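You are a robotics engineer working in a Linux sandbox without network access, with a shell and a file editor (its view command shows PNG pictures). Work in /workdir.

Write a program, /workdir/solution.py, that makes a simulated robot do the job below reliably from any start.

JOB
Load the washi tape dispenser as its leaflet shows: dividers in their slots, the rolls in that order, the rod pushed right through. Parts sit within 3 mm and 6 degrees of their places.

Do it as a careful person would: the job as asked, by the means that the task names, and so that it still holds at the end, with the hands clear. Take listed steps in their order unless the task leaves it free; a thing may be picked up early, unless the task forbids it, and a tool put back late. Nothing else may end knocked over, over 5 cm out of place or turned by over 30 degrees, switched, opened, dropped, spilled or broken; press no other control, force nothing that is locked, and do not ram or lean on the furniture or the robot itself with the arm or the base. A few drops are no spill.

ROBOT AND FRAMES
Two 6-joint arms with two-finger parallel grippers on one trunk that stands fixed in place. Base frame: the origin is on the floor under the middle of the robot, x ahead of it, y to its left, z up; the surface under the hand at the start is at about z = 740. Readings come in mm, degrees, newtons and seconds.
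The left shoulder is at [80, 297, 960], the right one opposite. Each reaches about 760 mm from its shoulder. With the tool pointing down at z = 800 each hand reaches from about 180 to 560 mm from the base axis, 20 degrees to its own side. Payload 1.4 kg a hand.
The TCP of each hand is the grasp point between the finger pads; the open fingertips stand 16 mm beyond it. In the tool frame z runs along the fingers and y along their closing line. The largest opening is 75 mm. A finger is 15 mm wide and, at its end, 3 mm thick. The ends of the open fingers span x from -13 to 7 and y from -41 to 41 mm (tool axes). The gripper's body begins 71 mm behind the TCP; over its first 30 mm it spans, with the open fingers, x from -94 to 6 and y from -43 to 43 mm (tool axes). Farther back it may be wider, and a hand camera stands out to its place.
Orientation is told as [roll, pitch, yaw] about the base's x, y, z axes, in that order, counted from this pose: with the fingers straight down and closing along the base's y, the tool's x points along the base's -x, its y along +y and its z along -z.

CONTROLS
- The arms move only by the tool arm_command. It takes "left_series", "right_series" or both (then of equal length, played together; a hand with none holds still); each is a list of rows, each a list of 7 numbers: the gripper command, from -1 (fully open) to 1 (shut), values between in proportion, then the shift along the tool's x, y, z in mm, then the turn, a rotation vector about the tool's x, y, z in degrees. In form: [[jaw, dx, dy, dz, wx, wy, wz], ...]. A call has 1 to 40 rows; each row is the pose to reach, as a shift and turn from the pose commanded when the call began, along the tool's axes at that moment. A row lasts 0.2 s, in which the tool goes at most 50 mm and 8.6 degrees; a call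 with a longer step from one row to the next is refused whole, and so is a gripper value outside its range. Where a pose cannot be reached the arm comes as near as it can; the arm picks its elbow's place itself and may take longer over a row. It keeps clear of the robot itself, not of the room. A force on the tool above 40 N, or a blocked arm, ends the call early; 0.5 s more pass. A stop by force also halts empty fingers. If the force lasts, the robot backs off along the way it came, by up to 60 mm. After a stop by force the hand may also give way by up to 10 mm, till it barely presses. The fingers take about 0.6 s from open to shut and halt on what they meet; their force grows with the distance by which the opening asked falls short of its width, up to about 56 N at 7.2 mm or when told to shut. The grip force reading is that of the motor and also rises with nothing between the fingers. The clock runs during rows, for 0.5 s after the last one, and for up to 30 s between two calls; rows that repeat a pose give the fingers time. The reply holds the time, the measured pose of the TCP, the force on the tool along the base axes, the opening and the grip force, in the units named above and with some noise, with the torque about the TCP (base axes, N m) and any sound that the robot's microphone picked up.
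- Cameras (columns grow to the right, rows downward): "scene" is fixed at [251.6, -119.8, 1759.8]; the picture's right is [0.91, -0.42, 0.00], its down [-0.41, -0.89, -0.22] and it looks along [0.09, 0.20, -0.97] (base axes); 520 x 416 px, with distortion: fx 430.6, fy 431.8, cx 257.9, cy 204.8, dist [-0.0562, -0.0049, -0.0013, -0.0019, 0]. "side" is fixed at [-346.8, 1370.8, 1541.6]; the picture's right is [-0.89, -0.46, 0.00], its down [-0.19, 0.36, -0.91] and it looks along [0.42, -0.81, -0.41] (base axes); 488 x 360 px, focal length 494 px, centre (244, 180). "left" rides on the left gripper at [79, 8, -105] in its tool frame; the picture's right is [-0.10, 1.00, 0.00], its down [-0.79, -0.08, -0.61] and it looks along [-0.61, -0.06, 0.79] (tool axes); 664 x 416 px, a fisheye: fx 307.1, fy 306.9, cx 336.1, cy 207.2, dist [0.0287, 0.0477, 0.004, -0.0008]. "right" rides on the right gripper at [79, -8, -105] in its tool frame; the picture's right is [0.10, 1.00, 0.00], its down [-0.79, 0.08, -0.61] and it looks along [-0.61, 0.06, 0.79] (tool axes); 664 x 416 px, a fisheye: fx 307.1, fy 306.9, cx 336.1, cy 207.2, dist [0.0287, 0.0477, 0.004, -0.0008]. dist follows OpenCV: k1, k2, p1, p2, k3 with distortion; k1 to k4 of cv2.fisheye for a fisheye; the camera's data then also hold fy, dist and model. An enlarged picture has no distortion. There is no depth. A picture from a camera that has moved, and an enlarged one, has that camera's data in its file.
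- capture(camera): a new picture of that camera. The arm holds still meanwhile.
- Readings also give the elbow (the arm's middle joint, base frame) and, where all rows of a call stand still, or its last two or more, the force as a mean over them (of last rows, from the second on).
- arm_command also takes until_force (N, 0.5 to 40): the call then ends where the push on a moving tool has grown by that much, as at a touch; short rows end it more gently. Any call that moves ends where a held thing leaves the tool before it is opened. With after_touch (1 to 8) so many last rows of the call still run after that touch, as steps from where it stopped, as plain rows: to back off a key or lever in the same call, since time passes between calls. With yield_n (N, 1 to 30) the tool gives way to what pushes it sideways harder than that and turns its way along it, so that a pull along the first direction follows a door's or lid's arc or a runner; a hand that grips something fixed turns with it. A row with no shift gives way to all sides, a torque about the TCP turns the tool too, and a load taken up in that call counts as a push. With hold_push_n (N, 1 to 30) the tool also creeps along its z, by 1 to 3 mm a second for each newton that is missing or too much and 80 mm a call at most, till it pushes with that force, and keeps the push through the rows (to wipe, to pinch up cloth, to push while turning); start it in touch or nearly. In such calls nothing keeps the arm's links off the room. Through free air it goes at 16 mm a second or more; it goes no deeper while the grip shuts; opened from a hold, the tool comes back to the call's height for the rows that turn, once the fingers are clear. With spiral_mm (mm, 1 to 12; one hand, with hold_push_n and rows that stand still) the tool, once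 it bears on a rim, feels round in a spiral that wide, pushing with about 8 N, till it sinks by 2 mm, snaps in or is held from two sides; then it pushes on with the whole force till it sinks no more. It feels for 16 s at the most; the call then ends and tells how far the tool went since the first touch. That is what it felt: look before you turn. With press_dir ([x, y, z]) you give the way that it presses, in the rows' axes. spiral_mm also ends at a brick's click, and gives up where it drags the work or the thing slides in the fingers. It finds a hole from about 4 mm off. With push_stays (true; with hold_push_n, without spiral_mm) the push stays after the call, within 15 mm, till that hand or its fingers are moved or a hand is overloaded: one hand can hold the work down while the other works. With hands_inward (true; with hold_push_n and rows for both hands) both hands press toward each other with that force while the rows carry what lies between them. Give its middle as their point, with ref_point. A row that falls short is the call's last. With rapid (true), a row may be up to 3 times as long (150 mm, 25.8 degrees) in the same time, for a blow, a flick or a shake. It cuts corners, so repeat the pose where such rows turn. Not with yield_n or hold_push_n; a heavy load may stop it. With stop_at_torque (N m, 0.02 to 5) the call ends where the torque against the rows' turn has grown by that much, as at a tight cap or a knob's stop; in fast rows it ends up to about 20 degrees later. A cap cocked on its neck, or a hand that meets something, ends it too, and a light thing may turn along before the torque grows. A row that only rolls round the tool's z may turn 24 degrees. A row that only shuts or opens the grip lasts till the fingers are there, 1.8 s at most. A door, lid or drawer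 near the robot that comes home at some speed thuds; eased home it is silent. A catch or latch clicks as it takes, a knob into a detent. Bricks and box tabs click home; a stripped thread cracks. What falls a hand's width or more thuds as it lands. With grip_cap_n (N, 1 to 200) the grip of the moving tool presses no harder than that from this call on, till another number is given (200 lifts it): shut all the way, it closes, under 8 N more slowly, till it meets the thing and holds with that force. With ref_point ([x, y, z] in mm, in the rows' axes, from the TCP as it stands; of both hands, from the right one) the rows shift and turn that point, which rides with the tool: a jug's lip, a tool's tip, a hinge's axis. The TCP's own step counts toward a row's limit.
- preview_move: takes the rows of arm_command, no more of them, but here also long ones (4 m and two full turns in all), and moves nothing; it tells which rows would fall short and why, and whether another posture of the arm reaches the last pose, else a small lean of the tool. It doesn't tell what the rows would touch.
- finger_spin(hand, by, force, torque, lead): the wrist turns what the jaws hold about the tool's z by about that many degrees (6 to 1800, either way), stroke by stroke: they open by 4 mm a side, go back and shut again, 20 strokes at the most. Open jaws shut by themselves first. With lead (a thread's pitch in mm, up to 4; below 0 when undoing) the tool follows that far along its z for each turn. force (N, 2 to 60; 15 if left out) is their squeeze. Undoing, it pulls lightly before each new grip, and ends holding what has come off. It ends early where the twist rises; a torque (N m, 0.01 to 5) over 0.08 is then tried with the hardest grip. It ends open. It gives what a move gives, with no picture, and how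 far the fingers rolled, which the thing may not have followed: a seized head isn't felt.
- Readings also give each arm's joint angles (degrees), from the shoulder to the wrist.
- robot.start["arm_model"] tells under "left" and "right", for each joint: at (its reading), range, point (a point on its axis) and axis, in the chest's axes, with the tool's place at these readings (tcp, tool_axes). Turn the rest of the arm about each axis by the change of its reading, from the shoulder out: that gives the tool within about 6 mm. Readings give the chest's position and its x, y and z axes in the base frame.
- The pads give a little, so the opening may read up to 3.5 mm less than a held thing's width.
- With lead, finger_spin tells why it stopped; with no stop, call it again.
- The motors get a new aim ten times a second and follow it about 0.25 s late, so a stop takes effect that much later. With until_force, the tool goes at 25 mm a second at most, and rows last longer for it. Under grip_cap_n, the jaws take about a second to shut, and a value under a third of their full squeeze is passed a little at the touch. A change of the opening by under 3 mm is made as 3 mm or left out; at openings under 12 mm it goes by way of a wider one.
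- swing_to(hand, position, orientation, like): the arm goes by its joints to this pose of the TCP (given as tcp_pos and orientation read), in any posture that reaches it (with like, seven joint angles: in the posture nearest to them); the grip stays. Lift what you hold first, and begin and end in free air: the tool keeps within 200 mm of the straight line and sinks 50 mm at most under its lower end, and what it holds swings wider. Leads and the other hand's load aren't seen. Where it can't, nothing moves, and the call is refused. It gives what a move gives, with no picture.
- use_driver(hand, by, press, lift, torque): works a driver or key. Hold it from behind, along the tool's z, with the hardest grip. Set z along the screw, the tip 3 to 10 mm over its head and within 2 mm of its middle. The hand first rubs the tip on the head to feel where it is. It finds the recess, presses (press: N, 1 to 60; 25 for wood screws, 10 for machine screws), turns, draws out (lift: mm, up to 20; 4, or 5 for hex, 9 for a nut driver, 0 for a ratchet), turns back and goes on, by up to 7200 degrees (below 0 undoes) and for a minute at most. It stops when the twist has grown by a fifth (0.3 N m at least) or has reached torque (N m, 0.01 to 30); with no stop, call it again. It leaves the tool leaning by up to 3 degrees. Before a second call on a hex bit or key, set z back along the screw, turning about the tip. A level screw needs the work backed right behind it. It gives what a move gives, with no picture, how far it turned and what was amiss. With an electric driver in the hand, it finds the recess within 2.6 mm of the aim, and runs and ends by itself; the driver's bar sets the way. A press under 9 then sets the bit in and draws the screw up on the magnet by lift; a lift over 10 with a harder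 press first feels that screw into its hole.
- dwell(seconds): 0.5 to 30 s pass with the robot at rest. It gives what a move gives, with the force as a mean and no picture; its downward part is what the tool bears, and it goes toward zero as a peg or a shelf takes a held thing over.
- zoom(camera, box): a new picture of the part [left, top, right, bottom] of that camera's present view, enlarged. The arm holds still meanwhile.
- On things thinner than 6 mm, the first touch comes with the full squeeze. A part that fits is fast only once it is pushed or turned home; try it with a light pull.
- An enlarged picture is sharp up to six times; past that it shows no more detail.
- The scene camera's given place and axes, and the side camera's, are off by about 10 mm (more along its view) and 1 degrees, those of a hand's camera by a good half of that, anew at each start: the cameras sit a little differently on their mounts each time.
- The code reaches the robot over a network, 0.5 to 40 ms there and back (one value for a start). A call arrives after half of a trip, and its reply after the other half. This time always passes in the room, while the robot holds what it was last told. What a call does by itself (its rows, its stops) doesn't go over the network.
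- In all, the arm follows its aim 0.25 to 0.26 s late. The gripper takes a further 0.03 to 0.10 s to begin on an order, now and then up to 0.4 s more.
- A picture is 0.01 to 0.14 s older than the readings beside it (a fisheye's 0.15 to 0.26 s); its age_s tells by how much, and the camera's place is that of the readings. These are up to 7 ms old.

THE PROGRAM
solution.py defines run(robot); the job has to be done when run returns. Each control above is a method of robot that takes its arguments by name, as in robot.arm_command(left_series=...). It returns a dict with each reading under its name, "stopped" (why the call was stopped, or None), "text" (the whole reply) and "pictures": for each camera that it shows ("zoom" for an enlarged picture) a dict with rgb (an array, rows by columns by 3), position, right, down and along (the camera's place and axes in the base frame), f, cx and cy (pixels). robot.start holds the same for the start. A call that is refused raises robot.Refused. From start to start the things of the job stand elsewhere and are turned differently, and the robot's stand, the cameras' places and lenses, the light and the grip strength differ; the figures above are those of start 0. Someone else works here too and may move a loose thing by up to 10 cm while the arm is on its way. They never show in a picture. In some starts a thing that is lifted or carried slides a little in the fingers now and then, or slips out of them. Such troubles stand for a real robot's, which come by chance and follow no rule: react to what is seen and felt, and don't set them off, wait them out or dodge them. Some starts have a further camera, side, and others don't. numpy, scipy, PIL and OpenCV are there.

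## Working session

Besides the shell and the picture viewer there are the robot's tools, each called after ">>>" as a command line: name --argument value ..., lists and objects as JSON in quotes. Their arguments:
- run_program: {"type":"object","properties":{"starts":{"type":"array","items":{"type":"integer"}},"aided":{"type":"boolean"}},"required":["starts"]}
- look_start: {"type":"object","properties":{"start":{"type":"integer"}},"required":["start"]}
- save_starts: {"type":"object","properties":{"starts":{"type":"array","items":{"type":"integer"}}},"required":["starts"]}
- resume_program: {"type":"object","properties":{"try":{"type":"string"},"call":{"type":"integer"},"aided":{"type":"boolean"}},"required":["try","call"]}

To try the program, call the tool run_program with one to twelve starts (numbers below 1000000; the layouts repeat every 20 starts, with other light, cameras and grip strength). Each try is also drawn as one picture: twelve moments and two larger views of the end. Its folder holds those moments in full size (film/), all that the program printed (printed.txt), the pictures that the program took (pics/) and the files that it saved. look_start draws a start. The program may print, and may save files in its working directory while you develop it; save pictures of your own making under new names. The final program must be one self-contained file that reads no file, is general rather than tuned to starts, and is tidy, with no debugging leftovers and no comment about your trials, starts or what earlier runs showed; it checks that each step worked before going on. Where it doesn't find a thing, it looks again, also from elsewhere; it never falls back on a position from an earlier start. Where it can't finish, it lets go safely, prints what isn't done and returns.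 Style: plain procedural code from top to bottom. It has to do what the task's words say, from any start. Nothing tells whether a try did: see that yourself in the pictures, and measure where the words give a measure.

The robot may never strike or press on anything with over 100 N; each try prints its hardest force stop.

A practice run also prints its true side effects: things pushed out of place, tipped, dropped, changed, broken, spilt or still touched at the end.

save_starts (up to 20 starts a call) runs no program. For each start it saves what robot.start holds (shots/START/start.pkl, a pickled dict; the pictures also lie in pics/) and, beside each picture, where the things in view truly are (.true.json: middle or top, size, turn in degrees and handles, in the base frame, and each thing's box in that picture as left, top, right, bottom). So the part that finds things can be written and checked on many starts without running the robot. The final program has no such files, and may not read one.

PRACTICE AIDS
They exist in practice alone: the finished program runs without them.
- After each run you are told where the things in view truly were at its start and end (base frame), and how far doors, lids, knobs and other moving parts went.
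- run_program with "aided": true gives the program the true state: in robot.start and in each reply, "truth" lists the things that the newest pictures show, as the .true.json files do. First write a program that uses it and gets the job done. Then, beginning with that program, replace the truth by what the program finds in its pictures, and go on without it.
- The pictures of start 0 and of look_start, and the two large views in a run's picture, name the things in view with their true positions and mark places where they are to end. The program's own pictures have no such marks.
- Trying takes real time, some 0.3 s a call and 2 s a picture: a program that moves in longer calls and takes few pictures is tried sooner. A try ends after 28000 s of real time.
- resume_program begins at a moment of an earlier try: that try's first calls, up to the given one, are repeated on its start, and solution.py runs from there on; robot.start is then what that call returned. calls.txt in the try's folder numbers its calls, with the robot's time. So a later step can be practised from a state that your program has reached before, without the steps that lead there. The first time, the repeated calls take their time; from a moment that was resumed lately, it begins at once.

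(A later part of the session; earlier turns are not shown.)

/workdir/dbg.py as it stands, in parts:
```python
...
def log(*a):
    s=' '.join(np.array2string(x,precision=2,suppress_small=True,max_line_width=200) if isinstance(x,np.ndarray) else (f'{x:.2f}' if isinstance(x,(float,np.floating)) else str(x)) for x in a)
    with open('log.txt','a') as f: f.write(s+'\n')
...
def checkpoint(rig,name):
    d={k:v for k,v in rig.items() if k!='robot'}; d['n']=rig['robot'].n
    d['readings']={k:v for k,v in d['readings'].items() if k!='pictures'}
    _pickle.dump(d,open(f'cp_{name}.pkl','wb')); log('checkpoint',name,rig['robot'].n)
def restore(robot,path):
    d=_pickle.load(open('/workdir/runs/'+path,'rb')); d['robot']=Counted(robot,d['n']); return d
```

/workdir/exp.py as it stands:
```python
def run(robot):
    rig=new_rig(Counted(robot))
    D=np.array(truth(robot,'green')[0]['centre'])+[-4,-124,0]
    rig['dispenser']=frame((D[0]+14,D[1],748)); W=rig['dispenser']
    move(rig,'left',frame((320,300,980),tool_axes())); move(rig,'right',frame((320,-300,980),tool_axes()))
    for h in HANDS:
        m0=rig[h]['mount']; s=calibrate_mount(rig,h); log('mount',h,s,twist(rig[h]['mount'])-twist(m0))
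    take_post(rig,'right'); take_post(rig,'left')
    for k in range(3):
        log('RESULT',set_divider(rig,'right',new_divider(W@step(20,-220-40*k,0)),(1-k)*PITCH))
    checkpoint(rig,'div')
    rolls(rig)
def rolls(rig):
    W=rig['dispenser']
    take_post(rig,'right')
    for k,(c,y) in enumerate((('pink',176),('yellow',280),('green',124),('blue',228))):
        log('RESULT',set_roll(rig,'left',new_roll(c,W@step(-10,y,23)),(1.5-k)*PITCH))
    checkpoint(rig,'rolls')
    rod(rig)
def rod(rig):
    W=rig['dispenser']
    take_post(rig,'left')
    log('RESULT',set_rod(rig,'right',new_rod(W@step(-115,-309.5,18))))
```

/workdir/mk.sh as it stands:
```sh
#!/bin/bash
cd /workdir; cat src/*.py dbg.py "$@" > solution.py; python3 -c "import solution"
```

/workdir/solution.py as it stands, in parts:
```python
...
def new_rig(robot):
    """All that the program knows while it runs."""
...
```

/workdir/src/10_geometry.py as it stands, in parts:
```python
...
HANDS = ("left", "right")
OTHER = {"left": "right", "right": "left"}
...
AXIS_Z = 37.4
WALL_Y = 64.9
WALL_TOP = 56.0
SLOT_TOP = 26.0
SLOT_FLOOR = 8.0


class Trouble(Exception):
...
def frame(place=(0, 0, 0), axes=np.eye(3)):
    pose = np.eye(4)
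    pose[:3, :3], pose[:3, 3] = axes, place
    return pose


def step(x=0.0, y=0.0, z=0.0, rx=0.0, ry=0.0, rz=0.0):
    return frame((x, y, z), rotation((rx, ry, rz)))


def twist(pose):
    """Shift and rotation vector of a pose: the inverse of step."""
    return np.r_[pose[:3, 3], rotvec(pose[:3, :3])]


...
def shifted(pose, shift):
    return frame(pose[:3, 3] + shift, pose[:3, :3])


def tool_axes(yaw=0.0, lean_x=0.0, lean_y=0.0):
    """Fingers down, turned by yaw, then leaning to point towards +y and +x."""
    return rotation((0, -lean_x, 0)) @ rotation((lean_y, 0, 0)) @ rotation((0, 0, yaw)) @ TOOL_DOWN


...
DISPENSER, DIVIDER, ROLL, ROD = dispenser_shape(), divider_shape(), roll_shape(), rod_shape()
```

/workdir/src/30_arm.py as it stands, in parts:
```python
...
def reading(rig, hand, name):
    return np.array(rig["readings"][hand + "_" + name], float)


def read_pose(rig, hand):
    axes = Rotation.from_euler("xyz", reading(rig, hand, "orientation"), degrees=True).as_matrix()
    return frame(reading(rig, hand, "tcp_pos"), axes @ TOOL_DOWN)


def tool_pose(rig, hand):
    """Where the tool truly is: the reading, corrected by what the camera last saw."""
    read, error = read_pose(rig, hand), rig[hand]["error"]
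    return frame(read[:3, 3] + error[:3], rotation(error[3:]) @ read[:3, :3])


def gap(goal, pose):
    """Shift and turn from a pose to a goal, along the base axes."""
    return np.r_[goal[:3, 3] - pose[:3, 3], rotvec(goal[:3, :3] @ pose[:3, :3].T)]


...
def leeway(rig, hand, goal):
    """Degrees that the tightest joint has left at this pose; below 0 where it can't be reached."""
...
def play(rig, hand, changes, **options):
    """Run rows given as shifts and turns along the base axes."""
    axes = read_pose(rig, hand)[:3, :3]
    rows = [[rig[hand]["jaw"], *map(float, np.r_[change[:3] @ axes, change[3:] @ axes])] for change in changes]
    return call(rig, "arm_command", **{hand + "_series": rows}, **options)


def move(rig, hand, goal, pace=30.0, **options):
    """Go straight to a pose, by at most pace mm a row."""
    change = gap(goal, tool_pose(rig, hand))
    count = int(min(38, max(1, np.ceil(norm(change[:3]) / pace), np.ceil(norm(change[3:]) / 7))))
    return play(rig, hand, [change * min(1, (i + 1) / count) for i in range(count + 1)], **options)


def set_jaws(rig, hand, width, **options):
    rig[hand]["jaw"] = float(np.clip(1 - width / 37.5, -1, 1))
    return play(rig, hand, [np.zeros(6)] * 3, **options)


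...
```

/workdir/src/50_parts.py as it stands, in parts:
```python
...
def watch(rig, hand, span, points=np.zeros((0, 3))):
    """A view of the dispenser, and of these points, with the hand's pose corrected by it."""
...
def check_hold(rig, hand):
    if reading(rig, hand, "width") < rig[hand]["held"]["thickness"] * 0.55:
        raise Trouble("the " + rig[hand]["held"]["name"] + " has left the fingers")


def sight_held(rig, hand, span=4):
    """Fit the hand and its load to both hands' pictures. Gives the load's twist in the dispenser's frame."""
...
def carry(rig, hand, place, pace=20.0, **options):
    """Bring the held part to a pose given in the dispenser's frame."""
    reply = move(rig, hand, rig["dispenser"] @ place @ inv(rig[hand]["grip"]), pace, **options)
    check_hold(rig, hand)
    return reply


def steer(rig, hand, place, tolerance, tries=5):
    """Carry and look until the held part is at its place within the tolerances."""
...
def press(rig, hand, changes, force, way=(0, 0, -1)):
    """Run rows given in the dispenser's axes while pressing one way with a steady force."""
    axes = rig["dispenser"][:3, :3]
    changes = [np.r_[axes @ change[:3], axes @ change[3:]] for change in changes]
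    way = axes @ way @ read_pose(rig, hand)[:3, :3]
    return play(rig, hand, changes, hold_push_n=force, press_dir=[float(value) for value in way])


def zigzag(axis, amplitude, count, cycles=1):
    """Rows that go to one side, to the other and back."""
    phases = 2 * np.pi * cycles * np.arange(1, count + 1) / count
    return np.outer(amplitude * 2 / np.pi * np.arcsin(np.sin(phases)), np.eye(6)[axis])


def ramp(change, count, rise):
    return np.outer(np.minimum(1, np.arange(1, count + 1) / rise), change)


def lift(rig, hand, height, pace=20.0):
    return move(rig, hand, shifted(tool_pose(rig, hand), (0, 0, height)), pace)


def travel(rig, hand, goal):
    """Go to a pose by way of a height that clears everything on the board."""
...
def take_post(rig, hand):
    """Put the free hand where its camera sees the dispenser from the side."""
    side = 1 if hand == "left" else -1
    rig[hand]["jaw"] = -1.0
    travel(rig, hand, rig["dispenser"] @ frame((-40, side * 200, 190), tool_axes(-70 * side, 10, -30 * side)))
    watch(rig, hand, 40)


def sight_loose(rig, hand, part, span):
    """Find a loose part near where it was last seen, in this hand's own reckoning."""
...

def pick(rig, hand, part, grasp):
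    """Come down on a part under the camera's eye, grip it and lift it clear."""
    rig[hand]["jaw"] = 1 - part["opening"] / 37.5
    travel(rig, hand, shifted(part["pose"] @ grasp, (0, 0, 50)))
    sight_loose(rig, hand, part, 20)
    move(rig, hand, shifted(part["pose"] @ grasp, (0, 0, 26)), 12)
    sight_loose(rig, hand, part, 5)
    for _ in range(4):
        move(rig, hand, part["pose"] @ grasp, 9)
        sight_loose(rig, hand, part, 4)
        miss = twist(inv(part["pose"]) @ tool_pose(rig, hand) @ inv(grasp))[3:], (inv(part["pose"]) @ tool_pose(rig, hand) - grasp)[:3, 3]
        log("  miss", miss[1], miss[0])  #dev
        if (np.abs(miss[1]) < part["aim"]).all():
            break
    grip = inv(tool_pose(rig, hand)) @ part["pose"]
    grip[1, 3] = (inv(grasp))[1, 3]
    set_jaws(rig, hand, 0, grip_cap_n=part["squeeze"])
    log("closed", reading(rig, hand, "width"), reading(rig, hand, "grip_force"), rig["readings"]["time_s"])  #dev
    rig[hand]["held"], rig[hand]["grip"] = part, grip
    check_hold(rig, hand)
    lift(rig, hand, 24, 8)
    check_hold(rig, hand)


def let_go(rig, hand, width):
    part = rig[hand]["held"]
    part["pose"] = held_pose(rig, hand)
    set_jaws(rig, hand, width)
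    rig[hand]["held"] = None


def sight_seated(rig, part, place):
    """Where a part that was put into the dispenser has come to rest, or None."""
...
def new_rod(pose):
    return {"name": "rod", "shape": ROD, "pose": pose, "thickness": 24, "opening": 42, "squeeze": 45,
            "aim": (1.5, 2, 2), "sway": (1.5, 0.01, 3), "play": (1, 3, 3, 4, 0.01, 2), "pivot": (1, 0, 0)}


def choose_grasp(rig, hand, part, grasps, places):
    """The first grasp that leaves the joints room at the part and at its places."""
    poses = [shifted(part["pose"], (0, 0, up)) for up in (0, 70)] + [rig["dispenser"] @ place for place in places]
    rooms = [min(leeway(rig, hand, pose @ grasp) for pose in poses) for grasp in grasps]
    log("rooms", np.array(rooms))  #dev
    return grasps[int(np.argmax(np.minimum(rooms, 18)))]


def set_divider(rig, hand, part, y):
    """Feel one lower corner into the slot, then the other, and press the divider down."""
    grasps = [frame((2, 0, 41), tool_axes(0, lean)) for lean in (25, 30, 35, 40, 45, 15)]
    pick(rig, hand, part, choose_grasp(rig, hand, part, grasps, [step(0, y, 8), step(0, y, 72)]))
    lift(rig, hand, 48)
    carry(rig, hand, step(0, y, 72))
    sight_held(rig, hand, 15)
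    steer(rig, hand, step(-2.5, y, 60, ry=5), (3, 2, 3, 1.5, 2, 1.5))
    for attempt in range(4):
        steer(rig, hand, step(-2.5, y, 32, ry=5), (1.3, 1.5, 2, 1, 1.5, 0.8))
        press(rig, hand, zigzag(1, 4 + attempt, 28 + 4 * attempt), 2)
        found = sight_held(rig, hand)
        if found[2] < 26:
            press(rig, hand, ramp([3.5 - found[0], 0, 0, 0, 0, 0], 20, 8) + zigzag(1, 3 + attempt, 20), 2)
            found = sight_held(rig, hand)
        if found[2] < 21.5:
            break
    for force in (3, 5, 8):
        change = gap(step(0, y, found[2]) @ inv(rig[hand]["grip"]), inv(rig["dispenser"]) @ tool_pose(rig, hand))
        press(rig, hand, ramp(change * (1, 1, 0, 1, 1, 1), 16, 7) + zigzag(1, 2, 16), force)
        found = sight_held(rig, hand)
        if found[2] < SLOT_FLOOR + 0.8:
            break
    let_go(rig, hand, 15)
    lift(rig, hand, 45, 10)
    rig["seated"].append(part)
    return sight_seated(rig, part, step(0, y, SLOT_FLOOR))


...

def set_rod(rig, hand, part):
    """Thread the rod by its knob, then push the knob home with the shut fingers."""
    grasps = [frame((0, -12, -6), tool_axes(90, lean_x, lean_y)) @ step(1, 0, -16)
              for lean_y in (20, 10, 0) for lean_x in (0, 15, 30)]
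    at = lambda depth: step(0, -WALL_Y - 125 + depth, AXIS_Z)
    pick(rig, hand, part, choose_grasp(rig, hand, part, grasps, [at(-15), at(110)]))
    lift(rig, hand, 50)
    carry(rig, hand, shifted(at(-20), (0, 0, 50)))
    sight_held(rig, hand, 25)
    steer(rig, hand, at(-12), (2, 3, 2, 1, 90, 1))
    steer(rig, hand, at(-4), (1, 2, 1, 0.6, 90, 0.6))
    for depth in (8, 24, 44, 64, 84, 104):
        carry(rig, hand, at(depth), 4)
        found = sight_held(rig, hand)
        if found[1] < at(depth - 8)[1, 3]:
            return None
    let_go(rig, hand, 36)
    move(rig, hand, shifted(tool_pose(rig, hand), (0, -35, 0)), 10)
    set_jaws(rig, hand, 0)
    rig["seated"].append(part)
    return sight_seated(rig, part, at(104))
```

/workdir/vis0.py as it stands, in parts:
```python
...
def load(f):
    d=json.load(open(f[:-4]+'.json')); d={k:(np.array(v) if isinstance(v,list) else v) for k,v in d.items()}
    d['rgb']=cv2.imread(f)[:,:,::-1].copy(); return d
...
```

```bash
cd /workdir; cat > exp2.py <<'E'
def fixrig(rig):
    for p in rig['seated']: p['shape']=DIVIDER if p['name']=='divider' else ROLL
    for h in HANDS:
        if rig[h]['held']: rig[h]['held']['shape']={'d':DIVIDER,'r':ROD}.get(rig[h]['held']['name'][0],ROLL)
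def run(robot):
    rig=restore(robot,'010_start1/cp_rolls.pkl'); fixrig(rig)
    W=rig['dispenser']; hand='right'
    take_post(rig,'left')
    part=new_rod(W@step(-115,-309.5,18))
    at = lambda depth: step(0, -WALL_Y - 125 + depth, AXIS_Z)
    pick(rig, hand, part, frame((0, -12, -6), tool_axes(90, 0, 20)) @ step(1, 0, -16))
    lift(rig, hand, 50)
    carry(rig, hand, shifted(at(-20), (0, 0, 50)))
    sight_held(rig, hand, 25)
    steer(rig, hand, at(-12), (2, 3, 2, 1, 90, 1))
    steer(rig, hand, at(-4), (.6, 2, .6, 0.6, 90, 0.6))
    checkpoint(rig,'mouth')
    for d in [3]*8+[-3]*8:
        e=np.array([0,d,0,0,0,0.]); play(rig,hand,[e/2,e,e]); sight_held(rig,hand)
E
./mk.sh exp.py exp2.py
```

```text
(no output)
```

>>> resume_program --try "010_start1" --call 253 --aided true

```text
start 1: the program ran to its end; ended at 315 s after 79 calls; force stops 0; side effects: tape rod is still touched; picture: runs/012_start1/film.png
truly, at the start (base frame, mm): wooden divider middle [434.0, -204.0, 772.0], turned -90.0 degrees; wooden divider middle [434.0, -244.0, 772.0], turned -90.0 degrees; wooden divider middle [434.0, -284.0, 772.0], turned -90.0 degrees; pink washi roll middle [404.0, 192.0, 771.0], turned 0.0 degrees; yellow washi roll middle [404.0, 296.0, 771.0], turned 0.0 degrees; green washi roll middle [404.0, 140.0, 771.0], turned 0.0 degrees; blue washi roll middle [404.0, 244.0, 771.0], turned 0.0 degrees; knobbed rod middle [299.0, -241.0, 766.0], turned 1.0 degrees; tape dispenser middle [400.0, 16.0, 776.0], turned -90.0 degrees; tape project board middle [384.0, -4.0, 753.0], turned -90.0 degrees; dispenser leaflet middle [663.0, 2.0, 873.0], turned -93.0 degrees
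truly, at the end (base frame, mm): wooden divider middle [415.0, 45.0, 780.0], turned -90.0 degrees; wooden divider middle [415.0, 16.0, 780.0], turned -90.0 degrees; wooden divider middle [415.0, -12.0, 780.0], turned -90.0 degrees; pink washi roll middle [416.0, 62.0, 785.0], turned 2.0 degrees; yellow washi roll middle [416.0, 33.0, 785.0], turned 0.0 degrees; green washi roll middle [415.0, 3.0, 785.0], turned -180.0 degrees; blue washi roll middle [416.0, -26.0, 785.0], turned 0.0 degrees; knobbed rod middle [415.0, -119.0, 786.0], turned -72.0 degrees; tape project board middle [384.0, -4.0, 753.0], turned -90.0 degrees; tape dispenser middle [401.0, 17.0, 776.0], turned -90.0 degrees; dispenser leaflet middle [663.0, 2.0, 873.0], turned -93.0 degrees; painting cloth middle [611.0, 507.0, 760.0], its own corners [[593.0, 504.0, 741.0], [552.0, 426.0, 747.0], [656.0, 477.0, 741.0], [706.0, 613.0, 758.0]], 29% lying open
```

```bash
cd /workdir; ./lg 1 | cut -c1-200 | tail -22
```

```text
held rod 0.70 [0.64 0.79 0.73] [0.61 -200.3 36.63 0.18 0.2 0.18] dT [-0. -0.2 -0.2 -0. -0.1 -0.1] dG [-0.1 -0. 0.1 0.1 0. -0.1] F [1.3 0.4 -0.1] 277.70
held rod 0.69 [0.62 0.79 0.74] [-1.4 -193.75 35.88 -0.09 0.14 -0.24] dT [-0.3 0.4 0.1 -0.1 -0.1 0.1] dG [0. -0. 0. -0.1 0. -0.] F [1.4 0.3 -0.7] 279.30
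held rod 0.70 [0.61 0.79 0.73] [1.33 -193.09 38.51 0.11 -0.1 -0.17] dT [-0.2 0.2 0.1 0. 0. -0.1] dG [0. 0.1 -0.1 0.1 -0. -0.] F [-1.3 0.8 0.1] 281.00
held rod 0.70 [0.59 0.79 0.74] [-0.88 -193.43 36.85 -0.13 0.11 -0.32] dT [-0.2 0.1 0.4 0.1 0.1 0.2] dG [-0. -0.2 0.1 -0.2 0. 0.] F [2.3 0.5 -0.4] 282.60
held rod 0.70 [0.62 0.79 0.74] [-0.35 -193.28 37.07 0.2 -0.15 0.33] dT [-0.8 0.3 0.1 -0.1 -0. -0.3] dG [0. 0.4 -0.3 0.1 0. -0.] F [0.4 0. -1.9] 284.20
checkpoint mouth 284
held rod 0.70 [0.64 0.79 0.73] [0.24 -192.18 37.73 0.06 -0.19 0.29] dT [0.6 -0.7 0.2 0.1 -0. 0.2] dG [0. -0.5 0.3 -0.2 -0. -0.] F [-0.6 0.4 -1.1] 286.10
held rod 0.70 [0.65 0.79 0.74] [1.04 -190. 39.2 0.01 -0.27 0.35] dT [0.5 -0. -0.5 -0.1 0.1 0.] dG [0. -0.3 0.2 -0.1 0. 0.] F [-1.6 -1.2 -0.6] 287.90
held rod 0.69 [0.62 0.79 0.73] [0.83 -187.04 38.75 -0.08 -0.12 0.42] dT [0.3 -0.1 -0.2 -0.1 -0. -0.1] dG [-0. 0.2 -0.1 0.2 0. -0.] F [2.6 0. -1.9] 289.70
held rod 0.69 [0.64 0.79 0.73] [0.05 -186.45 38.88 -0.51 0.03 0.2] dT [0.2 0.2 0.1 0. 0. 0.1] dG [0. -0.3 0.2 -0.1 -0. -0.] F [-1.5 -2.8 0.] 291.60
held rod 0.69 [0.65 0.8 0.73] [0.09 -186.46 39.05 -0.61 0.01 0.21] dT [0.3 0. -0.1 0. -0.1 0.1] dG [0.1 -0. 0.1 0.6 -0. -0.1] F [-1.6 -3.1 1.5] 293.50
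held rod 0.69 [0.65 0.8 0.73] [-0.4 -186.38 38.96 -0.62 -0.03 0.] dT [-0.1 0.2 0.2 -0. 0.1 -0.] dG [0. -0.1 0.3 0.7 -0. -0.1] F [-1.9 -4.2 0.7] 295.40
held rod 0.68 [0.65 0.8 0.73] [-1.25 -186.36 38.53 -0.5 0.17 -0.34] dT [0.5 -0.1 0.1 0.1 0. 0.1] dG [-0. -0.1 0.3 0.9 -0. -0.1] F [-1.3 -5.3 0.8] 297.30
held rod 0.70 [0.62 0.8 0.74] [-1.51 -186.18 38.32 -0.36 0.21 -0.46] dT [0.4 0.1 -0.1 -0. -0. -0.] dG [-0. 0.3 -0.2 0.7 -0. -0.] F [-1.8 -6.9 0.] 299.10
held rod 0.69 [0.64 0.8 0.74] [-1.59 -186.07 37.87 -0.11 0.2 -0.51] dT [-0.5 0.1 0.2 -0. 0. -0.] dG [0. 0.1 -0.1 0.1 -0. -0.] F [0.2 -2.2 1.3] 301.00
held rod 0.69 [0.64 0.79 0.74] [-1.3 -186.18 37.53 0.08 0.25 -0.43] dT [-0.6 0.4 0.3 -0.1 -0. -0.1] dG [0. 0. -0.1 -0.3 -0. -0.] F [1.2 -0.4 -0.9] 302.80
held rod 0.69 [0.6 0.79 0.75] [-0.83 -186.43 37.14 0.32 0.18 -0.34] dT [-0.7 0. 0.2 -0.1 -0. -0.1] dG [-0. -0.1 0. -0.3 -0. -0.] F [1.1 0.5 -1.] 304.70
held rod 0.69 [0.61 0.78 0.74] [-0.53 -186.36 36.98 0.38 0.09 -0.22] dT [-0.6 0.4 0.1 0. -0. -0.2] dG [0. 0.1 -0.2 -0.6 -0. -0.1] F [0.3 0.9 -1.8] 306.60
held rod 0.69 [0.6 0.78 0.74] [-0.2 -186.24 37.02 0.38 0.06 -0.08] dT [-0.4 -0.1 0.1 -0.1 0. -0.] dG [-0. -0.1 -0.1 -0.6 -0. -0.] F [0.4 1.8 -1.4] 308.50
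held rod 0.69 [0.6 0.79 0.73] [0.39 -186.15 37.9 -0.02 0.11 0.16] dT [-0.4 -0. -0. -0.1 -0. 0.] dG [-0. -0. -0.2 -1.1 -0. 0.] F [1.2 1.7 -1.3] 310.50
held rod 0.69 [0.61 0.79 0.72] [0.35 -186.57 38.45 -0.22 0.03 0.25] dT [-0.2 -0.2 -0.3 0.1 -0.2 -0.] dG [0.1 -0.1 -0.1 -1.2 -0. -0.1] F [1.9 3.7 -2.2] 312.40
held rod 0.69 [0.58 0.78 0.72] [0.64 -187.14 38.92 -0.39 0.12 0.35] dT [0. 0.3 -0.2 -0.1 -0.1 -0.] dG [-0.1 0.3 -0.5 -0.8 -0. 0.] F [2.2 3.7 -1.7] 314.20
```

```bash
cd /workdir; cat > exp2.py <<'E'
def fixrig(rig):
    for p in rig['seated']: p['shape']=DIVIDER if p['name']=='divider' else ROLL
    for h in HANDS:
        if rig[h]['held']: rig[h]['held']['shape']={'d':DIVIDER,'r':ROD}.get(rig[h]['held']['name'][0],ROLL)
at = lambda depth: step(0, -WALL_Y - 125 + depth, AXIS_Z)
def brace(rig,h):
    W=rig['dispenser']
    ax=tool_axes(0,10,-25)
    tip=W@frame((0,61,WALL_TOP),ax)@step(0,0,-16)
    log('leeway',leeway(rig,h,tip),leeway(rig,h,tip@step(0,0,-50)))
    rig[h]['jaw']=1.
    move(rig,h,tip@step(0,0,-50)); watch(rig,h,30)
    for d in (15,5,5):
        move(rig,h,tip@step(0,0,-d),10); v=watch(rig,h,5); log('brace',twist(inv(tip)@tool_pose(rig,h)))
    r=play(rig,h,[np.zeros(6)]*20,hold_push_n=25,push_stays=True); v=watch(rig,h,5); log('braced',twist(inv(tip)@tool_pose(rig,h)),reading(rig,h,'contact_force'),r['stopped'])
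def run(robot):
    rig=restore(robot,'012_start1/cp_mouth.pkl'); fixrig(rig); hand='right'
    brace(rig,'left')
    f=sight_held(rig,hand)
    steer(rig,hand,at(-2),(1,2,1,1,90,1),3); f=sight_held(rig,hand)
    checkpoint(rig,'braced')
    for i in range(24):
        d=f[1]+WALL_Y+125
        if d>100: break
        carry(rig,hand,at(d+6),2); f=sight_held(rig,hand); log('      L',reading(rig,'left','contact_force'),reading(rig,'left','tcp_pos'),'R',reading(rig,hand,'orientation'))
E
./mk.sh exp.py exp2.py
```

```text
(no output)
```

>>> resume_program --try "012_start1" --call 284 --aided true

```text
start 1: the program ran to its end; ended at 354 s after 89 calls; force stops 0; side effects: tape body is still touched; tape pink is still touched; tape rod is still touched; picture: runs/013_start1/film.png
truly, at the start (base frame, mm): wooden divider middle [434.0, -204.0, 772.0], turned -90.0 degrees; wooden divider middle [434.0, -244.0, 772.0], turned -90.0 degrees; wooden divider middle [434.0, -284.0, 772.0], turned -90.0 degrees; pink washi roll middle [404.0, 192.0, 771.0], turned 0.0 degrees; yellow washi roll middle [404.0, 296.0, 771.0], turned 0.0 degrees; green washi roll middle [404.0, 140.0, 771.0], turned 0.0 degrees; blue washi roll middle [404.0, 244.0, 771.0], turned 0.0 degrees; knobbed rod middle [299.0, -241.0, 766.0], turned 1.0 degrees; tape dispenser middle [400.0, 16.0, 776.0], turned -90.0 degrees; tape project board middle [384.0, -4.0, 753.0], turned -90.0 degrees; dispenser leaflet middle [663.0, 2.0, 873.0], turned -93.0 degrees
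truly, at the end (base frame, mm): wooden divider middle [416.0, 44.0, 780.0], turned -90.0 degrees; wooden divider middle [415.0, 15.0, 780.0], turned -90.0 degrees; wooden divider middle [415.0, -14.0, 780.0], turned -90.0 degrees; pink washi roll middle [416.0, 59.0, 785.0], turned 90.0 degrees; yellow washi roll middle [416.0, 31.0, 785.0], turned -1.0 degrees; green washi roll middle [415.0, 2.0, 785.0], turned -180.0 degrees; blue washi roll middle [416.0, -28.0, 785.0], turned -1.0 degrees; knobbed rod middle [415.0, -32.0, 785.0], turned -72.0 degrees; tape dispenser middle [401.0, 15.0, 776.0], turned -90.0 degrees; tape project board middle [384.0, -4.0, 753.0], turned -90.0 degrees; dispenser leaflet middle [663.0, 2.0, 873.0], turned -93.0 degrees
```

```bash
cd /workdir; ./lg 1 | cut -c1-200 | sed 's/dT \[[^]]*\]//'
```

```text
/workdir/runs/013_start1
leeway 41.74 41.74
 moved left [-1. -3.1 1.5 -0.4 -0. -0.3]
brace [-0.6 0.25 -15.72 0.22 -0.34 0.24]
brace [0.21 0.14 -4.52 -0.12 0.29 -0.2]
brace [0.21 -0.04 -4.4 -0.11 -0.05 0.]
 moved left [-1.2 -0.2 -3.4 0.4 0.1 -0.1]
braced [-1.79 -4.94 -1. 1.53 0.18 -0.65] [-2.5 11. 23.9] None
held rod 0.63 [0.6 0.79 0.66] [0.08 -192.83 37.68 0.08 -0.17 0.27]  dG [0.1 -0.2 0.1 -0.1 -0. -0.1] F [-0.2 0.5 -0.4] 297.40
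held rod 0.63 [0.6 0.78 0.67] [-0.08 -192.36 37.9 0.02 -0.08 0.16]  dG [-0. -0.3 0.3 -0. -0. 0.] F [-1.1 -0.7 -1.5] 299.30
held rod 0.63 [0.62 0.79 0.67] [-0.04 -192.28 37.87 0.06 -0.05 0.16]  dG [-0. 0.1 -0.1 0.1 -0. -0.] F [-1.1 -0.7 -1.5] 299.30
checkpoint braced 301
held rod 0.63 [0.58 0.79 0.66] [0.13 -187.89 39.24 -0.08 0.12 -0.11]  dG [0.1 -0.1 0. -0.1 -0. -0.] F [-2. -0.7 -0.3] 302.40
 L [-2.2 9.5 21.6] [413.1 76.2 817.1] R [2.9 -17.5 88.1]
held rod 0.63 [0.59 0.79 0.65] [-0.35 -185.97 37.37 -0.35 0.29 -0.25]  dG [-0. -0.3 0.4 0.6 -0. -0.1] F [-2.5 -3.6 0.6] 304.80
 L [-1.4 10.3 22.9] [413.3 75.7 817.1] R [3.1 -16.6 88.1]
held rod 0.63 [0.59 0.8 0.71] [-1.37 -185.82 35.24 0.71 0.03 -0.64]  dG [0.1 -0.1 0.5 2.4 -0. -0.3] F [3.3 -4.7 1.3] 306.90
 L [-1.4 10. 22.5] [413.3 75.6 817.1] R [2.8 -15.3 88.2]
held rod 0.63 [0.54 0.81 0.64] [-0.54 -185.8 38.25 -0.68 0.09 -0.28]  dG [0. -0. 0.1 0.5 -0. 0.] F [-2.6 -7.1 0.8] 309.10
 L [-1.8 10.9 23.4] [413.4 75.6 816.9] R [2.9 -13.4 88.6]
held rod 0.63 [0.44 0.8 0.67] [-0.84 -184.42 36.76 -0.03 -0.03 -0.47]  dG [0. -0. 0.3 1.6 -0. -0.] F [-2.7 -9.5 0.2] 311.40
 L [-2.4 10.8 23.8] [413.4 75.5 816.9] R [2.8 -12.6 88.7]
held rod 0.63 [0.56 0.8 0.66] [-1.08 -182.09 38.5 -0.98 0.08 -0.74]  dG [-0. 0.4 -0.2 0.9 -0. -0.] F [-1.7 -9.7 1.6] 313.70
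 L [-1.8 11.5 24.2] [413.4 75.5 816.9] R [3. -11.4 88.8]
held rod 0.63 [0.53 0.79 0.68] [-0.13 -182.01 37.49 -0.51 0.21 -0.36]  dG [0. -0.6 0.7 0.6 -0. 0.] F [-2.1 -11.8 1.8] 316.00
 L [-1.4 10.3 23.7] [413.5 75.5 816.9] R [3.1 -11. 89.3]
held rod 0.63 [0.56 0.8 0.7] [0.27 -181.46 36.38 -0.01 -0.03 -0.16]  dG [0. -0.5 0.6 0.8 -0. -0.] F [0.9 -11.9 -0.1] 318.10
 L [-1.8 10.4 23.7] [413.5 75.5 816.9] R [2.7 -10.5 89.6]
held rod 0.63 [0.54 0.8 0.7] [-0.05 -177.73 37.71 -0.55 -0.01 -0.32]  dG [0. -0.2 0.2 -0.1 -0. -0.] F [3.1 -11.2 -1.] 320.30
 L [-1.9 11.1 23.5] [413.5 75.5 816.9] R [2.5 -9.8 89.4]
held rod 0.63 [0.48 0.79 0.69] [0.33 -174.83 38.21 -0.82 -0.06 -0.09]  dG [0. -0.1 0. -0.3 -0. -0.1] F [-1.8 -13.7 -0.4] 322.40
 L [-2. 11.4 23.5] [413.5 75.4 816.9] R [2.4 -9.9 89.7]
held rod 0.64 [0.48 0.79 0.72] [-0. -170.93 37.8 -0.54 -0.19 -0.26]  dG [-0. 0.1 -0.1 0. -0. -0.] F [6.4 -8.7 -2.] 324.70
 L [-1.3 9.8 23.7] [413.5 75.4 816.9] R [2.2 -10.1 89.6]
held rod 0.63 [0.48 0.79 0.72] [0.27 -166.25 37.84 -0.55 0.02 -0.11]  dG [-0. -0.1 0. -0.2 -0. -0.] F [0. -11.5 0.] 326.70
 L [-1.3 10.4 23.1] [413.5 75.4 816.9] R [2.3 -10.2 89.7]
held rod 0.63 [0.54 0.76 0.71] [-0.3 -160.08 38.07 -0.29 -0.38 0.08]  dG [-0. 0.6 -0.6 0.7 -0. -0.1] F [1.6 -11.8 -0.6] 328.80
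 L [-0.9 10.6 22.7] [413.6 75.4 816.9] R [2. -10.5 89.7]
held rod 0.63 [0.54 0.74 0.7] [0. -152.26 39.57 -1.17 -0.47 0.28]  dG [-0. 0.8 -0.9 0.1 -0. -0.1] F [-1.5 -12.4 0.5] 331.10
 L [-1.6 9.9 24.5] [413.6 75.4 816.9] R [2.2 -10.7 90.2]
held rod 0.62 [0.41 0.72 0.65] [-0.46 -145.68 37.2 0.46 0.39 -0.01]  dG [-0. 0.5 -0.5 0.3 -0. 0.] F [-2.1 -13.6 0.] 333.30
 L [-2. 10.1 23.2] [413.6 75.4 816.9] R [3.1 -11.9 89.6]
held rod 0.63 [0.51 0.72 0.67] [0.41 -140.72 37.94 0.03 0.38 0.63]  dG [0.1 -0.5 0.3 -1.3 -0. 0.] F [0.5 -13.4 -1.6] 335.40
 L [-1.1 11.2 22.7] [413.6 75.4 816.9] R [2.9 -11.8 89.9]
held rod 0.62 [0.56 0.71 0.65] [-0.74 -134.9 37.62 0.24 0.14 -0.2]  dG [-0. -0.1 0.1 -0.2 -0. -0.] F [2.6 -12.7 -1.4] 337.60
 L [-0.5 10.4 23.8] [413.6 75.4 816.9] R [2.5 -12. 89.1]
held rod 0.63 [0.55 0.69 0.66] [-0.4 -129.69 38.42 -0.4 0.26 0.11]  dG [0. -0. -0.1 -0.4 -0. 0.] F [-0.6 -13.6 -1.8] 339.80
 L [-1.2 9.9 23.] [413.6 75.3 816.9] R [2.7 -12. 89.4]
held rod 0.62 [0.56 0.67 0.63] [-0.69 -124.31 37.91 0.14 0.02 -0.38]  dG [0. -0. -0.1 -0.3 0. 0.] F [-0.6 -12.6 -1.1] 342.00
 L [-0.7 10.1 23.6] [413.7 75.3 816.9] R [2.3 -12.3 89.]
held rod 0.62 [0.56 0.63 0.58] [0.11 -118.55 38.51 -0.24 0.07 0.23]  dG [-0. -0. -0.1 -0.4 0. 0.] F [-1.6 -13.5 -0.4] 344.30
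 L [-1.5 11. 23.6] [413.7 75.3 816.9] R [2.3 -12.3 89.6]
held rod 0.62 [0.56 0.61 0.56] [-0.13 -115.51 38.89 -0.42 -0.05 0.11]  dG [-0. -0.1 0.1 0.3 -0. -0.] F [0.3 -14.4 0.9] 346.60
 L [-1.2 10.7 23.9] [413.7 75.3 816.9] R [2.2 -11.8 89.5]
held rod 0.62 [0.55 0.56 0.5] [-0.48 -110.28 38.06 0.21 -0.04 -0.33]  dG [0. -0.1 0.1 0.5 0. 0.1] F [1. -12.6 0.] 348.80
 L [-1.1 10.5 24.1] [413.7 75.2 816.9] R [2.1 -11.9 88.9]
held rod 0.61 [0.55 0.52 0.47] [0.21 -103.29 38.6 -0.18 -0.02 0.44]  dG [0. 0.2 -0.2 -0.4 0. 0.] F [-1.8 -14.8 -1.8] 351.00
 L [-1.1 10.4 22.3] [413.7 75.2 816.9] R [2.1 -12. 89.5]
held rod 0.60 [0.54 0.49 0.44] [0.07 -99.67 38.69 -0.37 -0.07 0.42]  dG [0. -0.2 0.2 0.1 -0. 0.1] F [-0.2 -15.1 -0.7] 353.20
 L [-2.7 11.8 23.1] [413.8 75. 816.6] R [2. -11.7 89.4]
```

```bash
cd /workdir; cat > t2.py <<'E'
import pickle,numpy as np
from solution import *
st=pickle.load(open('shots/0/start.pkl','rb'))
class R: start=st
rig=new_rig(R)
print(np.array(st['arm_model']['right']['range']).round(0).tolist())
print(np.array(st['arm_model']['right']['point']).round(0).tolist(), st['arm_model']['right']['tcp'])
at = lambda depth: step(0, -WALL_Y - 125 + depth, AXIS_Z)
for D in [(350,66),(400,16),(450,66),(350,-84),(350,-34),(400,-84),(450,-34),(500,16),(350,116)]:
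    W=frame((D[0]+14,D[1],748)); print(D,'brace',[round(leeway(rig,'left',W@frame((0,61,56),tool_axes(0,lx,-25))@step(0,0,-d))) for lx in (0,10,20) for d in (16,66)])
    for ly in (15,20,25,30,35):
        row=[]
        for lx in (-15,0,15,30):
            g=frame((0,-12,-6),tool_axes(90,lx,ly))@step(1,0,-16)
            ps=[step(-115,-309.5,18),step(-115,-309.5,68),at(-15),at(125)]
            row.append('/'.join('%3d'%leeway(rig,'right',W@p@g) for p in ps))
        print('  ',ly,' | '.join(row))
E
python3 t2.py
```

```text
[[-148.0, 173.0], [-88.0, 118.0], [0.0, 0.0], [2.0, 175.0], [-88.0, 88.0], [2.0, 178.0], [-118.0, 118.0]]
[[60.0, -300.0, -41.0], [74.0, -286.0, 0.0], [74.0, -286.0, 0.0], [126.0, -238.0, 254.0], [309.0, -65.0, 255.0], [338.0, -38.0, 181.0], [309.0, -65.0, 146.0]] [265.7, -65.0, 14.6]
(350, 66) brace [45, 44, 51, 50, 43, 42]
   15  37/ 37/ 36/ 28 |  21/ 27/ 48/ 37 |   6/ 13/ 40/ 45 |  -8/  0/ 26/ 51
   20  33/ 33/ 38/ 31 |  21/ 26/ 50/ 40 |   6/ 12/ 38/ 47 |  -9/  0/ 23/ 47
   25  29/ 29/ 40/ 33 |  21/ 26/ 49/ 42 |   6/ 12/ 36/ 49 |  -9/  0/ 21/ 43
   30  25/ 25/ 42/ 36 |  21/ 24/ 47/ 44 |   6/ 13/ 34/ 51 |  -7/  0/ 19/ 39
   35  21/ 21/ 43/ 38 |  18/ 18/ 45/ 46 |   8/ 14/ 32/ 47 |  -5/  1/ 18/ 36
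(400, 16) brace [36, 35, 42, 42, 48, 49]
   15  25/ 25/ 27/ 24 |  25/ 25/ 43/ 35 |  17/ 22/ 44/ 44 |   1/  7/ 31/ 50
   20  22/ 22/ 29/ 26 |  21/ 21/ 41/ 37 |  18/ 19/ 42/ 46 |   3/  8/ 30/ 46
   25  18/ 19/ 30/ 29 |  16/ 16/ 38/ 39 |  14/ 14/ 39/ 48 |   5/ 10/ 29/ 43
   30  15/ 15/ 30/ 31 |  12/ 12/ 36/ 41 |   8/  8/ 37/ 50 |   3/  3/ 29/ 40
   35  11/ 11/ 31/ 33 |   7/  7/ 33/ 43 |   1/  1/ 34/ 51 |  -4/ -4/ 29/ 38
(450, 66) brace [29, 27, 36, 36, 43, 44]
   15  34/ 30/ 17/-17 |  35/ 35/ 34/ 21 |  28/ 33/ 44/ 33 |  13/ 16/ 48/ 42
   20  31/ 29/ 19/  3 |  32/ 32/ 35/ 24 |  28/ 32/ 45/ 36 |  12/ 16/ 45/ 44
   25  29/ 29/ 22/ 10 |  29/ 29/ 36/ 27 |  28/ 29/ 45/ 38 |  12/ 16/ 44/ 46
   30  26/ 26/ 24/ 15 |  25/ 25/ 37/ 29 |  25/ 25/ 43/ 40 |  13/ 17/ 43/ 47
   35  23/ 23/ 26/ 19 |  22/ 22/ 38/ 32 |  21/ 21/ 42/ 41 |  15/ 18/ 41/ 49
(350, -84) brace [37, 37, 42, 43, 47, 49]
   15   3/  3/ 26/ 36 |  -3/ -3/ 26/ 49 | -11/-11/ 26/ 39 | -23/-23/ 17/ 25
   20   0/  0/ 24/ 38 |  -7/ -7/ 23/ 50 | -17/-17/ 22/ 37 | -30/-30/ 18/ 22
   25  -3/ -3/ 21/ 40 | -11/-11/ 19/ 48 | -23/-22/ 18/ 35 | -37/-37/ 17/ 20
   30  -6/ -6/ 18/ 42 | -16/-16/ 16/ 45 | -28/-28/ 14/ 33 | -43/-43/ 12/ 19
   35  -9/ -9/ 15/ 41 | -20/-20/ 12/ 43 | -33/-33/  9/ 32 | -49/-49/  6/ 18
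(350, -34) brace [41, 40, 46, 46, 51, 50]
   15  13/ 13/ 34/ 36 |   9/  9/ 36/ 46 |   3/  3/ 33/ 46 |  -4/ -4/ 17/ 32
   20   9/  9/ 32/ 39 |   4/  4/ 33/ 48 |  -2/ -2/ 33/ 42 | -13/-13/ 17/ 29
   25   6/  6/ 29/ 40 |   0/  0/ 30/ 49 |  -9/ -9/ 30/ 40 | -21/-21/ 17/ 26
   30   2/  2/ 27/ 42 |  -5/ -5/ 26/ 50 | -15/-15/ 26/ 37 | -30/-30/ 17/ 23
   35  -1/ -1/ 24/ 43 | -10/-10/ 23/ 51 | -22/-22/ 22/ 35 | -38/-38/ 19/ 21
(400, -84) brace [29, 29, 35, 36, 41, 43]
   15   7/  7/ 25/ 28 |   2/  2/ 26/ 42 |  -3/ -3/ 26/ 51 |  -9/ -9/ 26/ 35
   20   4/  4/ 24/ 30 |  -1/ -1/ 24/ 43 |  -8/ -8/ 23/ 48 | -15/-15/ 23/ 33
   25   1/  1/ 22/ 32 |  -5/ -5/ 21/ 44 | -13/-13/ 20/ 46 | -22/-22/ 19/ 31
   30  -1/ -1/ 19/ 33 |  -9/ -9/ 17/ 43 | -18/-18/ 16/ 44 | -29/-29/ 15/ 30
   35  -5/ -5/ 16/ 35 | -13/-13/ 14/ 41 | -23/-23/ 12/ 42 | -35/-35/ 11/ 29
(450, -34) brace [23, 22, 31, 32, 38, 40]
   15  17/ 17/ 17/ 15 |  15/ 15/ 34/ 31 |  13/ 13/ 34/ 42 |  11/ 11/ 35/ 50
   20  14/ 14/ 17/ 19 |  12/ 12/ 32/ 33 |   9/  9/ 32/ 43 |   6/  6/ 32/ 50
   25  12/ 12/ 17/ 21 |   8/  8/ 29/ 34 |   4/  4/ 29/ 45 |   0/  0/ 29/ 48
   30   8/  8/ 17/ 23 |   4/  4/ 27/ 36 |   0/  0/ 27/ 46 |  -5/ -5/ 27/ 46
   35   5/  5/ 16/ 25 |   0/  0/ 24/ 37 |  -5/ -5/ 24/ 47 | -11/-11/ 24/ 45
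(500, 16) brace [13, 11, 25, 25, 33, 35]
   15  26/ 21/  0/-37 |  26/ 26/ 26/ 15 |  25/ 25/ 39/ 30 |  24/ 25/ 40/ 40
   20  23/ 20/  2/-31 |  23/ 23/ 27/ 19 |  22/ 22/ 38/ 32 |  22/ 22/ 38/ 42
   25  21/ 19/  4/-24 |  19/ 19/ 28/ 21 |  18/ 18/ 36/ 34 |  18/ 18/ 36/ 44
   30  18/ 18/  6/-12 |  16/ 16/ 28/ 23 |  14/ 14/ 34/ 36 |  13/ 13/ 34/ 45
   35  15/ 15/  7/  4 |  12/ 12/ 29/ 25 |  10/ 10/ 32/ 37 |   8/  8/ 32/ 46
(350, 116) brace [46, 41, 51, 51, 41, 41]
   15  39/ 41/ 36/ 20 |  24/ 29/ 45/ 31 |  10/ 16/ 47/ 39 |  -2/  4/ 34/ 45
   20  37/ 41/ 38/ 24 |  22/ 27/ 47/ 34 |   8/ 14/ 44/ 42 |  -5/  1/ 30/ 48
   25  36/ 40/ 40/ 28 |  21/ 26/ 48/ 37 |   6/ 12/ 41/ 44 |  -7/  0/ 27/ 50
   30  35/ 39/ 41/ 31 |  20/ 25/ 50/ 40 |   5/ 11/ 38/ 47 |  -9/ -2/ 25/ 49
   35  34/ 35/ 43/ 34 |  19/ 24/ 51/ 42 |   4/ 10/ 36/ 49 |  -9/ -2/ 23/ 45
```

```bash
cd /workdir; python3 - <<'E'
s=open('src/50_parts.py').read()
i=s.index("def set_rod(")
s=s[:i]+'''def rod_at(depth, spin=0.0):
    """The rod's pose with its tip this far past the outside of the near wall."""
    return step(0, depth - WALL_Y - ROD_LENGTH, AXIS_Z, ry=spin)


def knob_grasp(lean):
    return frame((0, -12, -6), tool_axes(90, 0, lean)) @ step(1, 0, -16)


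def rod_depth(rig, hand):
    return sight_held(rig, hand)[1] + WALL_Y + ROD_LENGTH


def brace(rig, hand):
    """Hook the fingertips over the far wall and lean on it, so that the dispenser can't slide or tip."""
    tips = [rig["dispenser"] @ frame((0, 64.5, WALL_TOP - 1), tool_axes(0, lean, -25)) @ step(z=-16) for lean in (10, 20, 30)]
    tip = max(tips, key=lambda pose: min(20, leeway(rig, hand, pose)))
    rig[hand]["jaw"] = 1 - 6.5 / 37.5
    travel(rig, hand, tip @ step(z=-45))
    watch(rig, hand, 30)
    for back in (18, 7, 7, 7, 7):
        move(rig, hand, tip @ step(z=-back), 10)
        watch(rig, hand, 5)
        if norm(twist(inv(tip) @ tool_pose(rig, hand))[:3] + (0, 0, 7)) < 1.5:
            break
    log("brace", twist(inv(tip) @ tool_pose(rig, hand)))  #dev
    play(rig, hand, [np.zeros(6)] * 18, hold_push_n=25, push_stays=True)
    watch(rig, hand, 10)
    log("braced", twist(inv(tip) @ tool_pose(rig, hand)), reading(rig, hand, "contact_force"), reading(rig, hand, "width"))  #dev


def push_rod(rig, hand, spin, goal):
    """Push the rod on to a depth. The wrist bends under the load, so each stroke also sets the hand straight."""
    line = rig["dispenser"] @ rod_at(0, spin) @ inv(rig[hand]["grip"])
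    way, start, sent = rig["dispenser"][:3, 1], read_pose(rig, hand), np.zeros(6)
    depth, gain, stalls = rod_depth(rig, hand), 0.0, 0
    while depth < goal - 0.7:
        change = gap(line, tool_pose(rig, hand))
        change -= np.clip(change, -0.3, 0.3)
        change[:3] += way * (min(np.clip(2 * gain, 7, 16), goal - depth + 4) - way @ change[:3])
        reply = play(rig, hand, ramp(change, 7, 6))
        sent += change
        gain = rod_depth(rig, hand) - depth
        depth += gain
        stalls = stalls + 1 if gain < 1 else 0
        push = -way @ reading(rig, hand, "contact_force")
        log("  push", depth, push, reply["stopped"], reading(rig, OTHER[hand], "contact_force"))  #dev
        if reply["stopped"] or (stalls > 1 and (push > 33 or depth < 1.5)) or stalls > 18:
            break
    slack = gap(read_pose(rig, hand), start) - sent
    log("slack", slack)  #dev
    play(rig, hand, ramp(slack, 12, 11))
    return rod_depth(rig, hand)


def set_rod(rig, hand, part):
    """Start the rod by its knob, take a new grip that clears the wall, and push it home."""
    grasps = [step(ry=spin) @ knob_grasp(lean) for lean in (25, 20, 15, 10, 5, 0) for spin in (0, -15, 15)]
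    grasp = choose_grasp(rig, hand, part, grasps, [], 14)
    pick(rig, hand, part, grasp)
    lift(rig, hand, 50)
    spins = [np.degrees(np.arctan2(grasp[0, 2], -grasp[2, 2])) - lean for lean in (0, 15, 30)]
    spin = max(spins, key=lambda spin: min(20, *(leeway(rig, hand, rig["dispenser"] @ rod_at(depth, spin) @ grasp) for depth in (-20, 125))))
    log("spin", spins, spin)  #dev
    carry(rig, hand, shifted(rod_at(-20, spin), (0, 0, 50)))
    sight_held(rig, hand, 25)
    steer(rig, hand, rod_at(-12, spin), (2, 3, 2, 1, 90, 1))
    brace(rig, OTHER[hand])
    for _ in range(3):
        steer(rig, hand, rod_at(-3.5, spin), (1.2, 2, 1.2, 0.6, 90, 0.6))
        depth = push_rod(rig, hand, spin, 72)
        if depth > 2:
            break
    let_go(rig, hand, 40)
    grasp = step(ry=spins[0]) @ step(ry=-spin) @ knob_grasp(35)
    grasp = step(ry=-spins[0]) @ knob_grasp(35)
    for _ in range(3):
        move(rig, hand, part["pose"] @ grasp, 8)
        sight_loose(rig, hand, part, 5)
    grip_part(rig, hand, part, grasp)
    depth = push_rod(rig, hand, spin, ROD_LENGTH)
    let_go(rig, hand, 40)
    move(rig, hand, tool_pose(rig, hand) @ step(z=-50), 10)
    move(rig, OTHER[hand], tool_pose(rig, OTHER[hand]) @ step(z=-60), 6)
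    take_post(rig, hand)
    rig["seated"].append(part)
    return sight_seated(rig, part, rod_at(ROD_LENGTH))
'''
s=s.replace("    grasp = step(ry=spins[0]) @ step(ry=-spin) @ knob_grasp(35)\n","")
s=s.replace('''    grip = inv(tool_pose(rig, hand)) @ part["pose"]
    grip[1, 3] = (inv(grasp))[1, 3]
    set_jaws(rig, hand, 0, grip_cap_n=part["squeeze"])
    log("closed", reading(rig, hand, "width"), reading(rig, hand, "grip_force"), rig["readings"]["time_s"])  #dev
    rig[hand]["held"], rig[hand]["grip"] = part, grip
    check_hold(rig, hand)
''','''    grip_part(rig, hand, part, grasp)
''')
s=s.replace('''def pick(rig''','''def grip_part(rig, hand, part, grasp):
    grip = inv(tool_pose(rig, hand)) @ part["pose"]
    grip[1, 3] = inv(grasp)[1, 3]
    set_jaws(rig, hand, 0, grip_cap_n=part["squeeze"])
    log("closed", reading(rig, hand, "width"), reading(rig, hand, "grip_force"), rig["readings"]["time_s"])  #dev
    rig[hand]["held"], rig[hand]["grip"] = part, grip
    check_hold(rig, hand)


def pick(rig''')
s=s.replace("def choose_grasp(rig, hand, part, grasps, places):","def choose_grasp(rig, hand, part, grasps, places, enough=18):").replace("np.minimum(rooms, 18)","np.minimum(rooms, enough)")
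s=s.replace('''        steer(rig, hand, step(-2.5, y, 32, ry=5), (1.3, 1.5, 2, 1, 1.5, 0.8))
        press(rig, hand, zigzag(1, 4 + attempt, 28 + 4 * attempt), 2)
''','''        found = steer(rig, hand, step(-2.7, y, 31, ry=5), (1.8, 2, 2, 1, 1.5, 0.8))
        sweep = zigzag(1, np.copysign(5 + attempt, y - found[1]), 30)
        press(rig, hand, np.vstack([np.zeros((6, 6)), sweep]), 2)
''')
s=s.replace("        if found[2] < 26:\n","        if 21.5 < found[2] < 26:\n")
open('src/50_parts.py','w').write(s)
s=open('src/10_geometry.py').read()
s=s.replace("SLOT_FLOOR = 8.0\n","SLOT_FLOOR = 8.0\nROD_LENGTH = 125.0\n")
open('src/10_geometry.py','w').write(s)
s=open('exp.py').read()
s=s.replace("move(rig,'left',frame((320,300,980),tool_axes())); move(rig,'right',frame((320,-300,980),tool_axes()))","move(rig,'left',frame((280,260,960),tool_axes())); move(rig,'right',frame((280,-260,960),tool_axes()))")
s=s.replace("    take_post(rig,'right'); take_post(rig,'left')\n","""    data={}
    for h in HANDS: data[h]=(robot.capture(camera=h)['pictures'][h],tool_pose(rig,h)); rig['robot'].n+=1
    take_post(rig,'left')
    travel(rig,'right',W@frame((-10,-60,190),tool_axes(0,45)))
    data['leaf']=(rig['robot'].capture(camera='right')['pictures']['right'],tool_pose(rig,'right'))
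    data['W']=W; data['mount']={h:rig[h]['mount'] for h in HANDS}
    _pickle.dump(data,open('survey.pkl','wb'))
    take_post(rig,'right')
""")
open('exp.py','w').write(s)
E
./mk.sh exp.py
cat > sm <<'E'
#!/bin/bash
# summary of the latest runs' logs
for s in "$@"; do d=$(ls -d /workdir/runs/*_start$s | tail -1); echo "== $d"; grep -E "^(RESULT|braced|slack|TROUBLE|NOTE)" $d/log.txt | sed 's/  */ /g; s/\[ /[/g; s/ \]/]/g' | cut -c1-130; grep "  push" $d/log.txt | awk '{printf "%d:%d ", $2, $3} END {print ""}'; done
E
chmod +x sm
```

```text
(no output)
```

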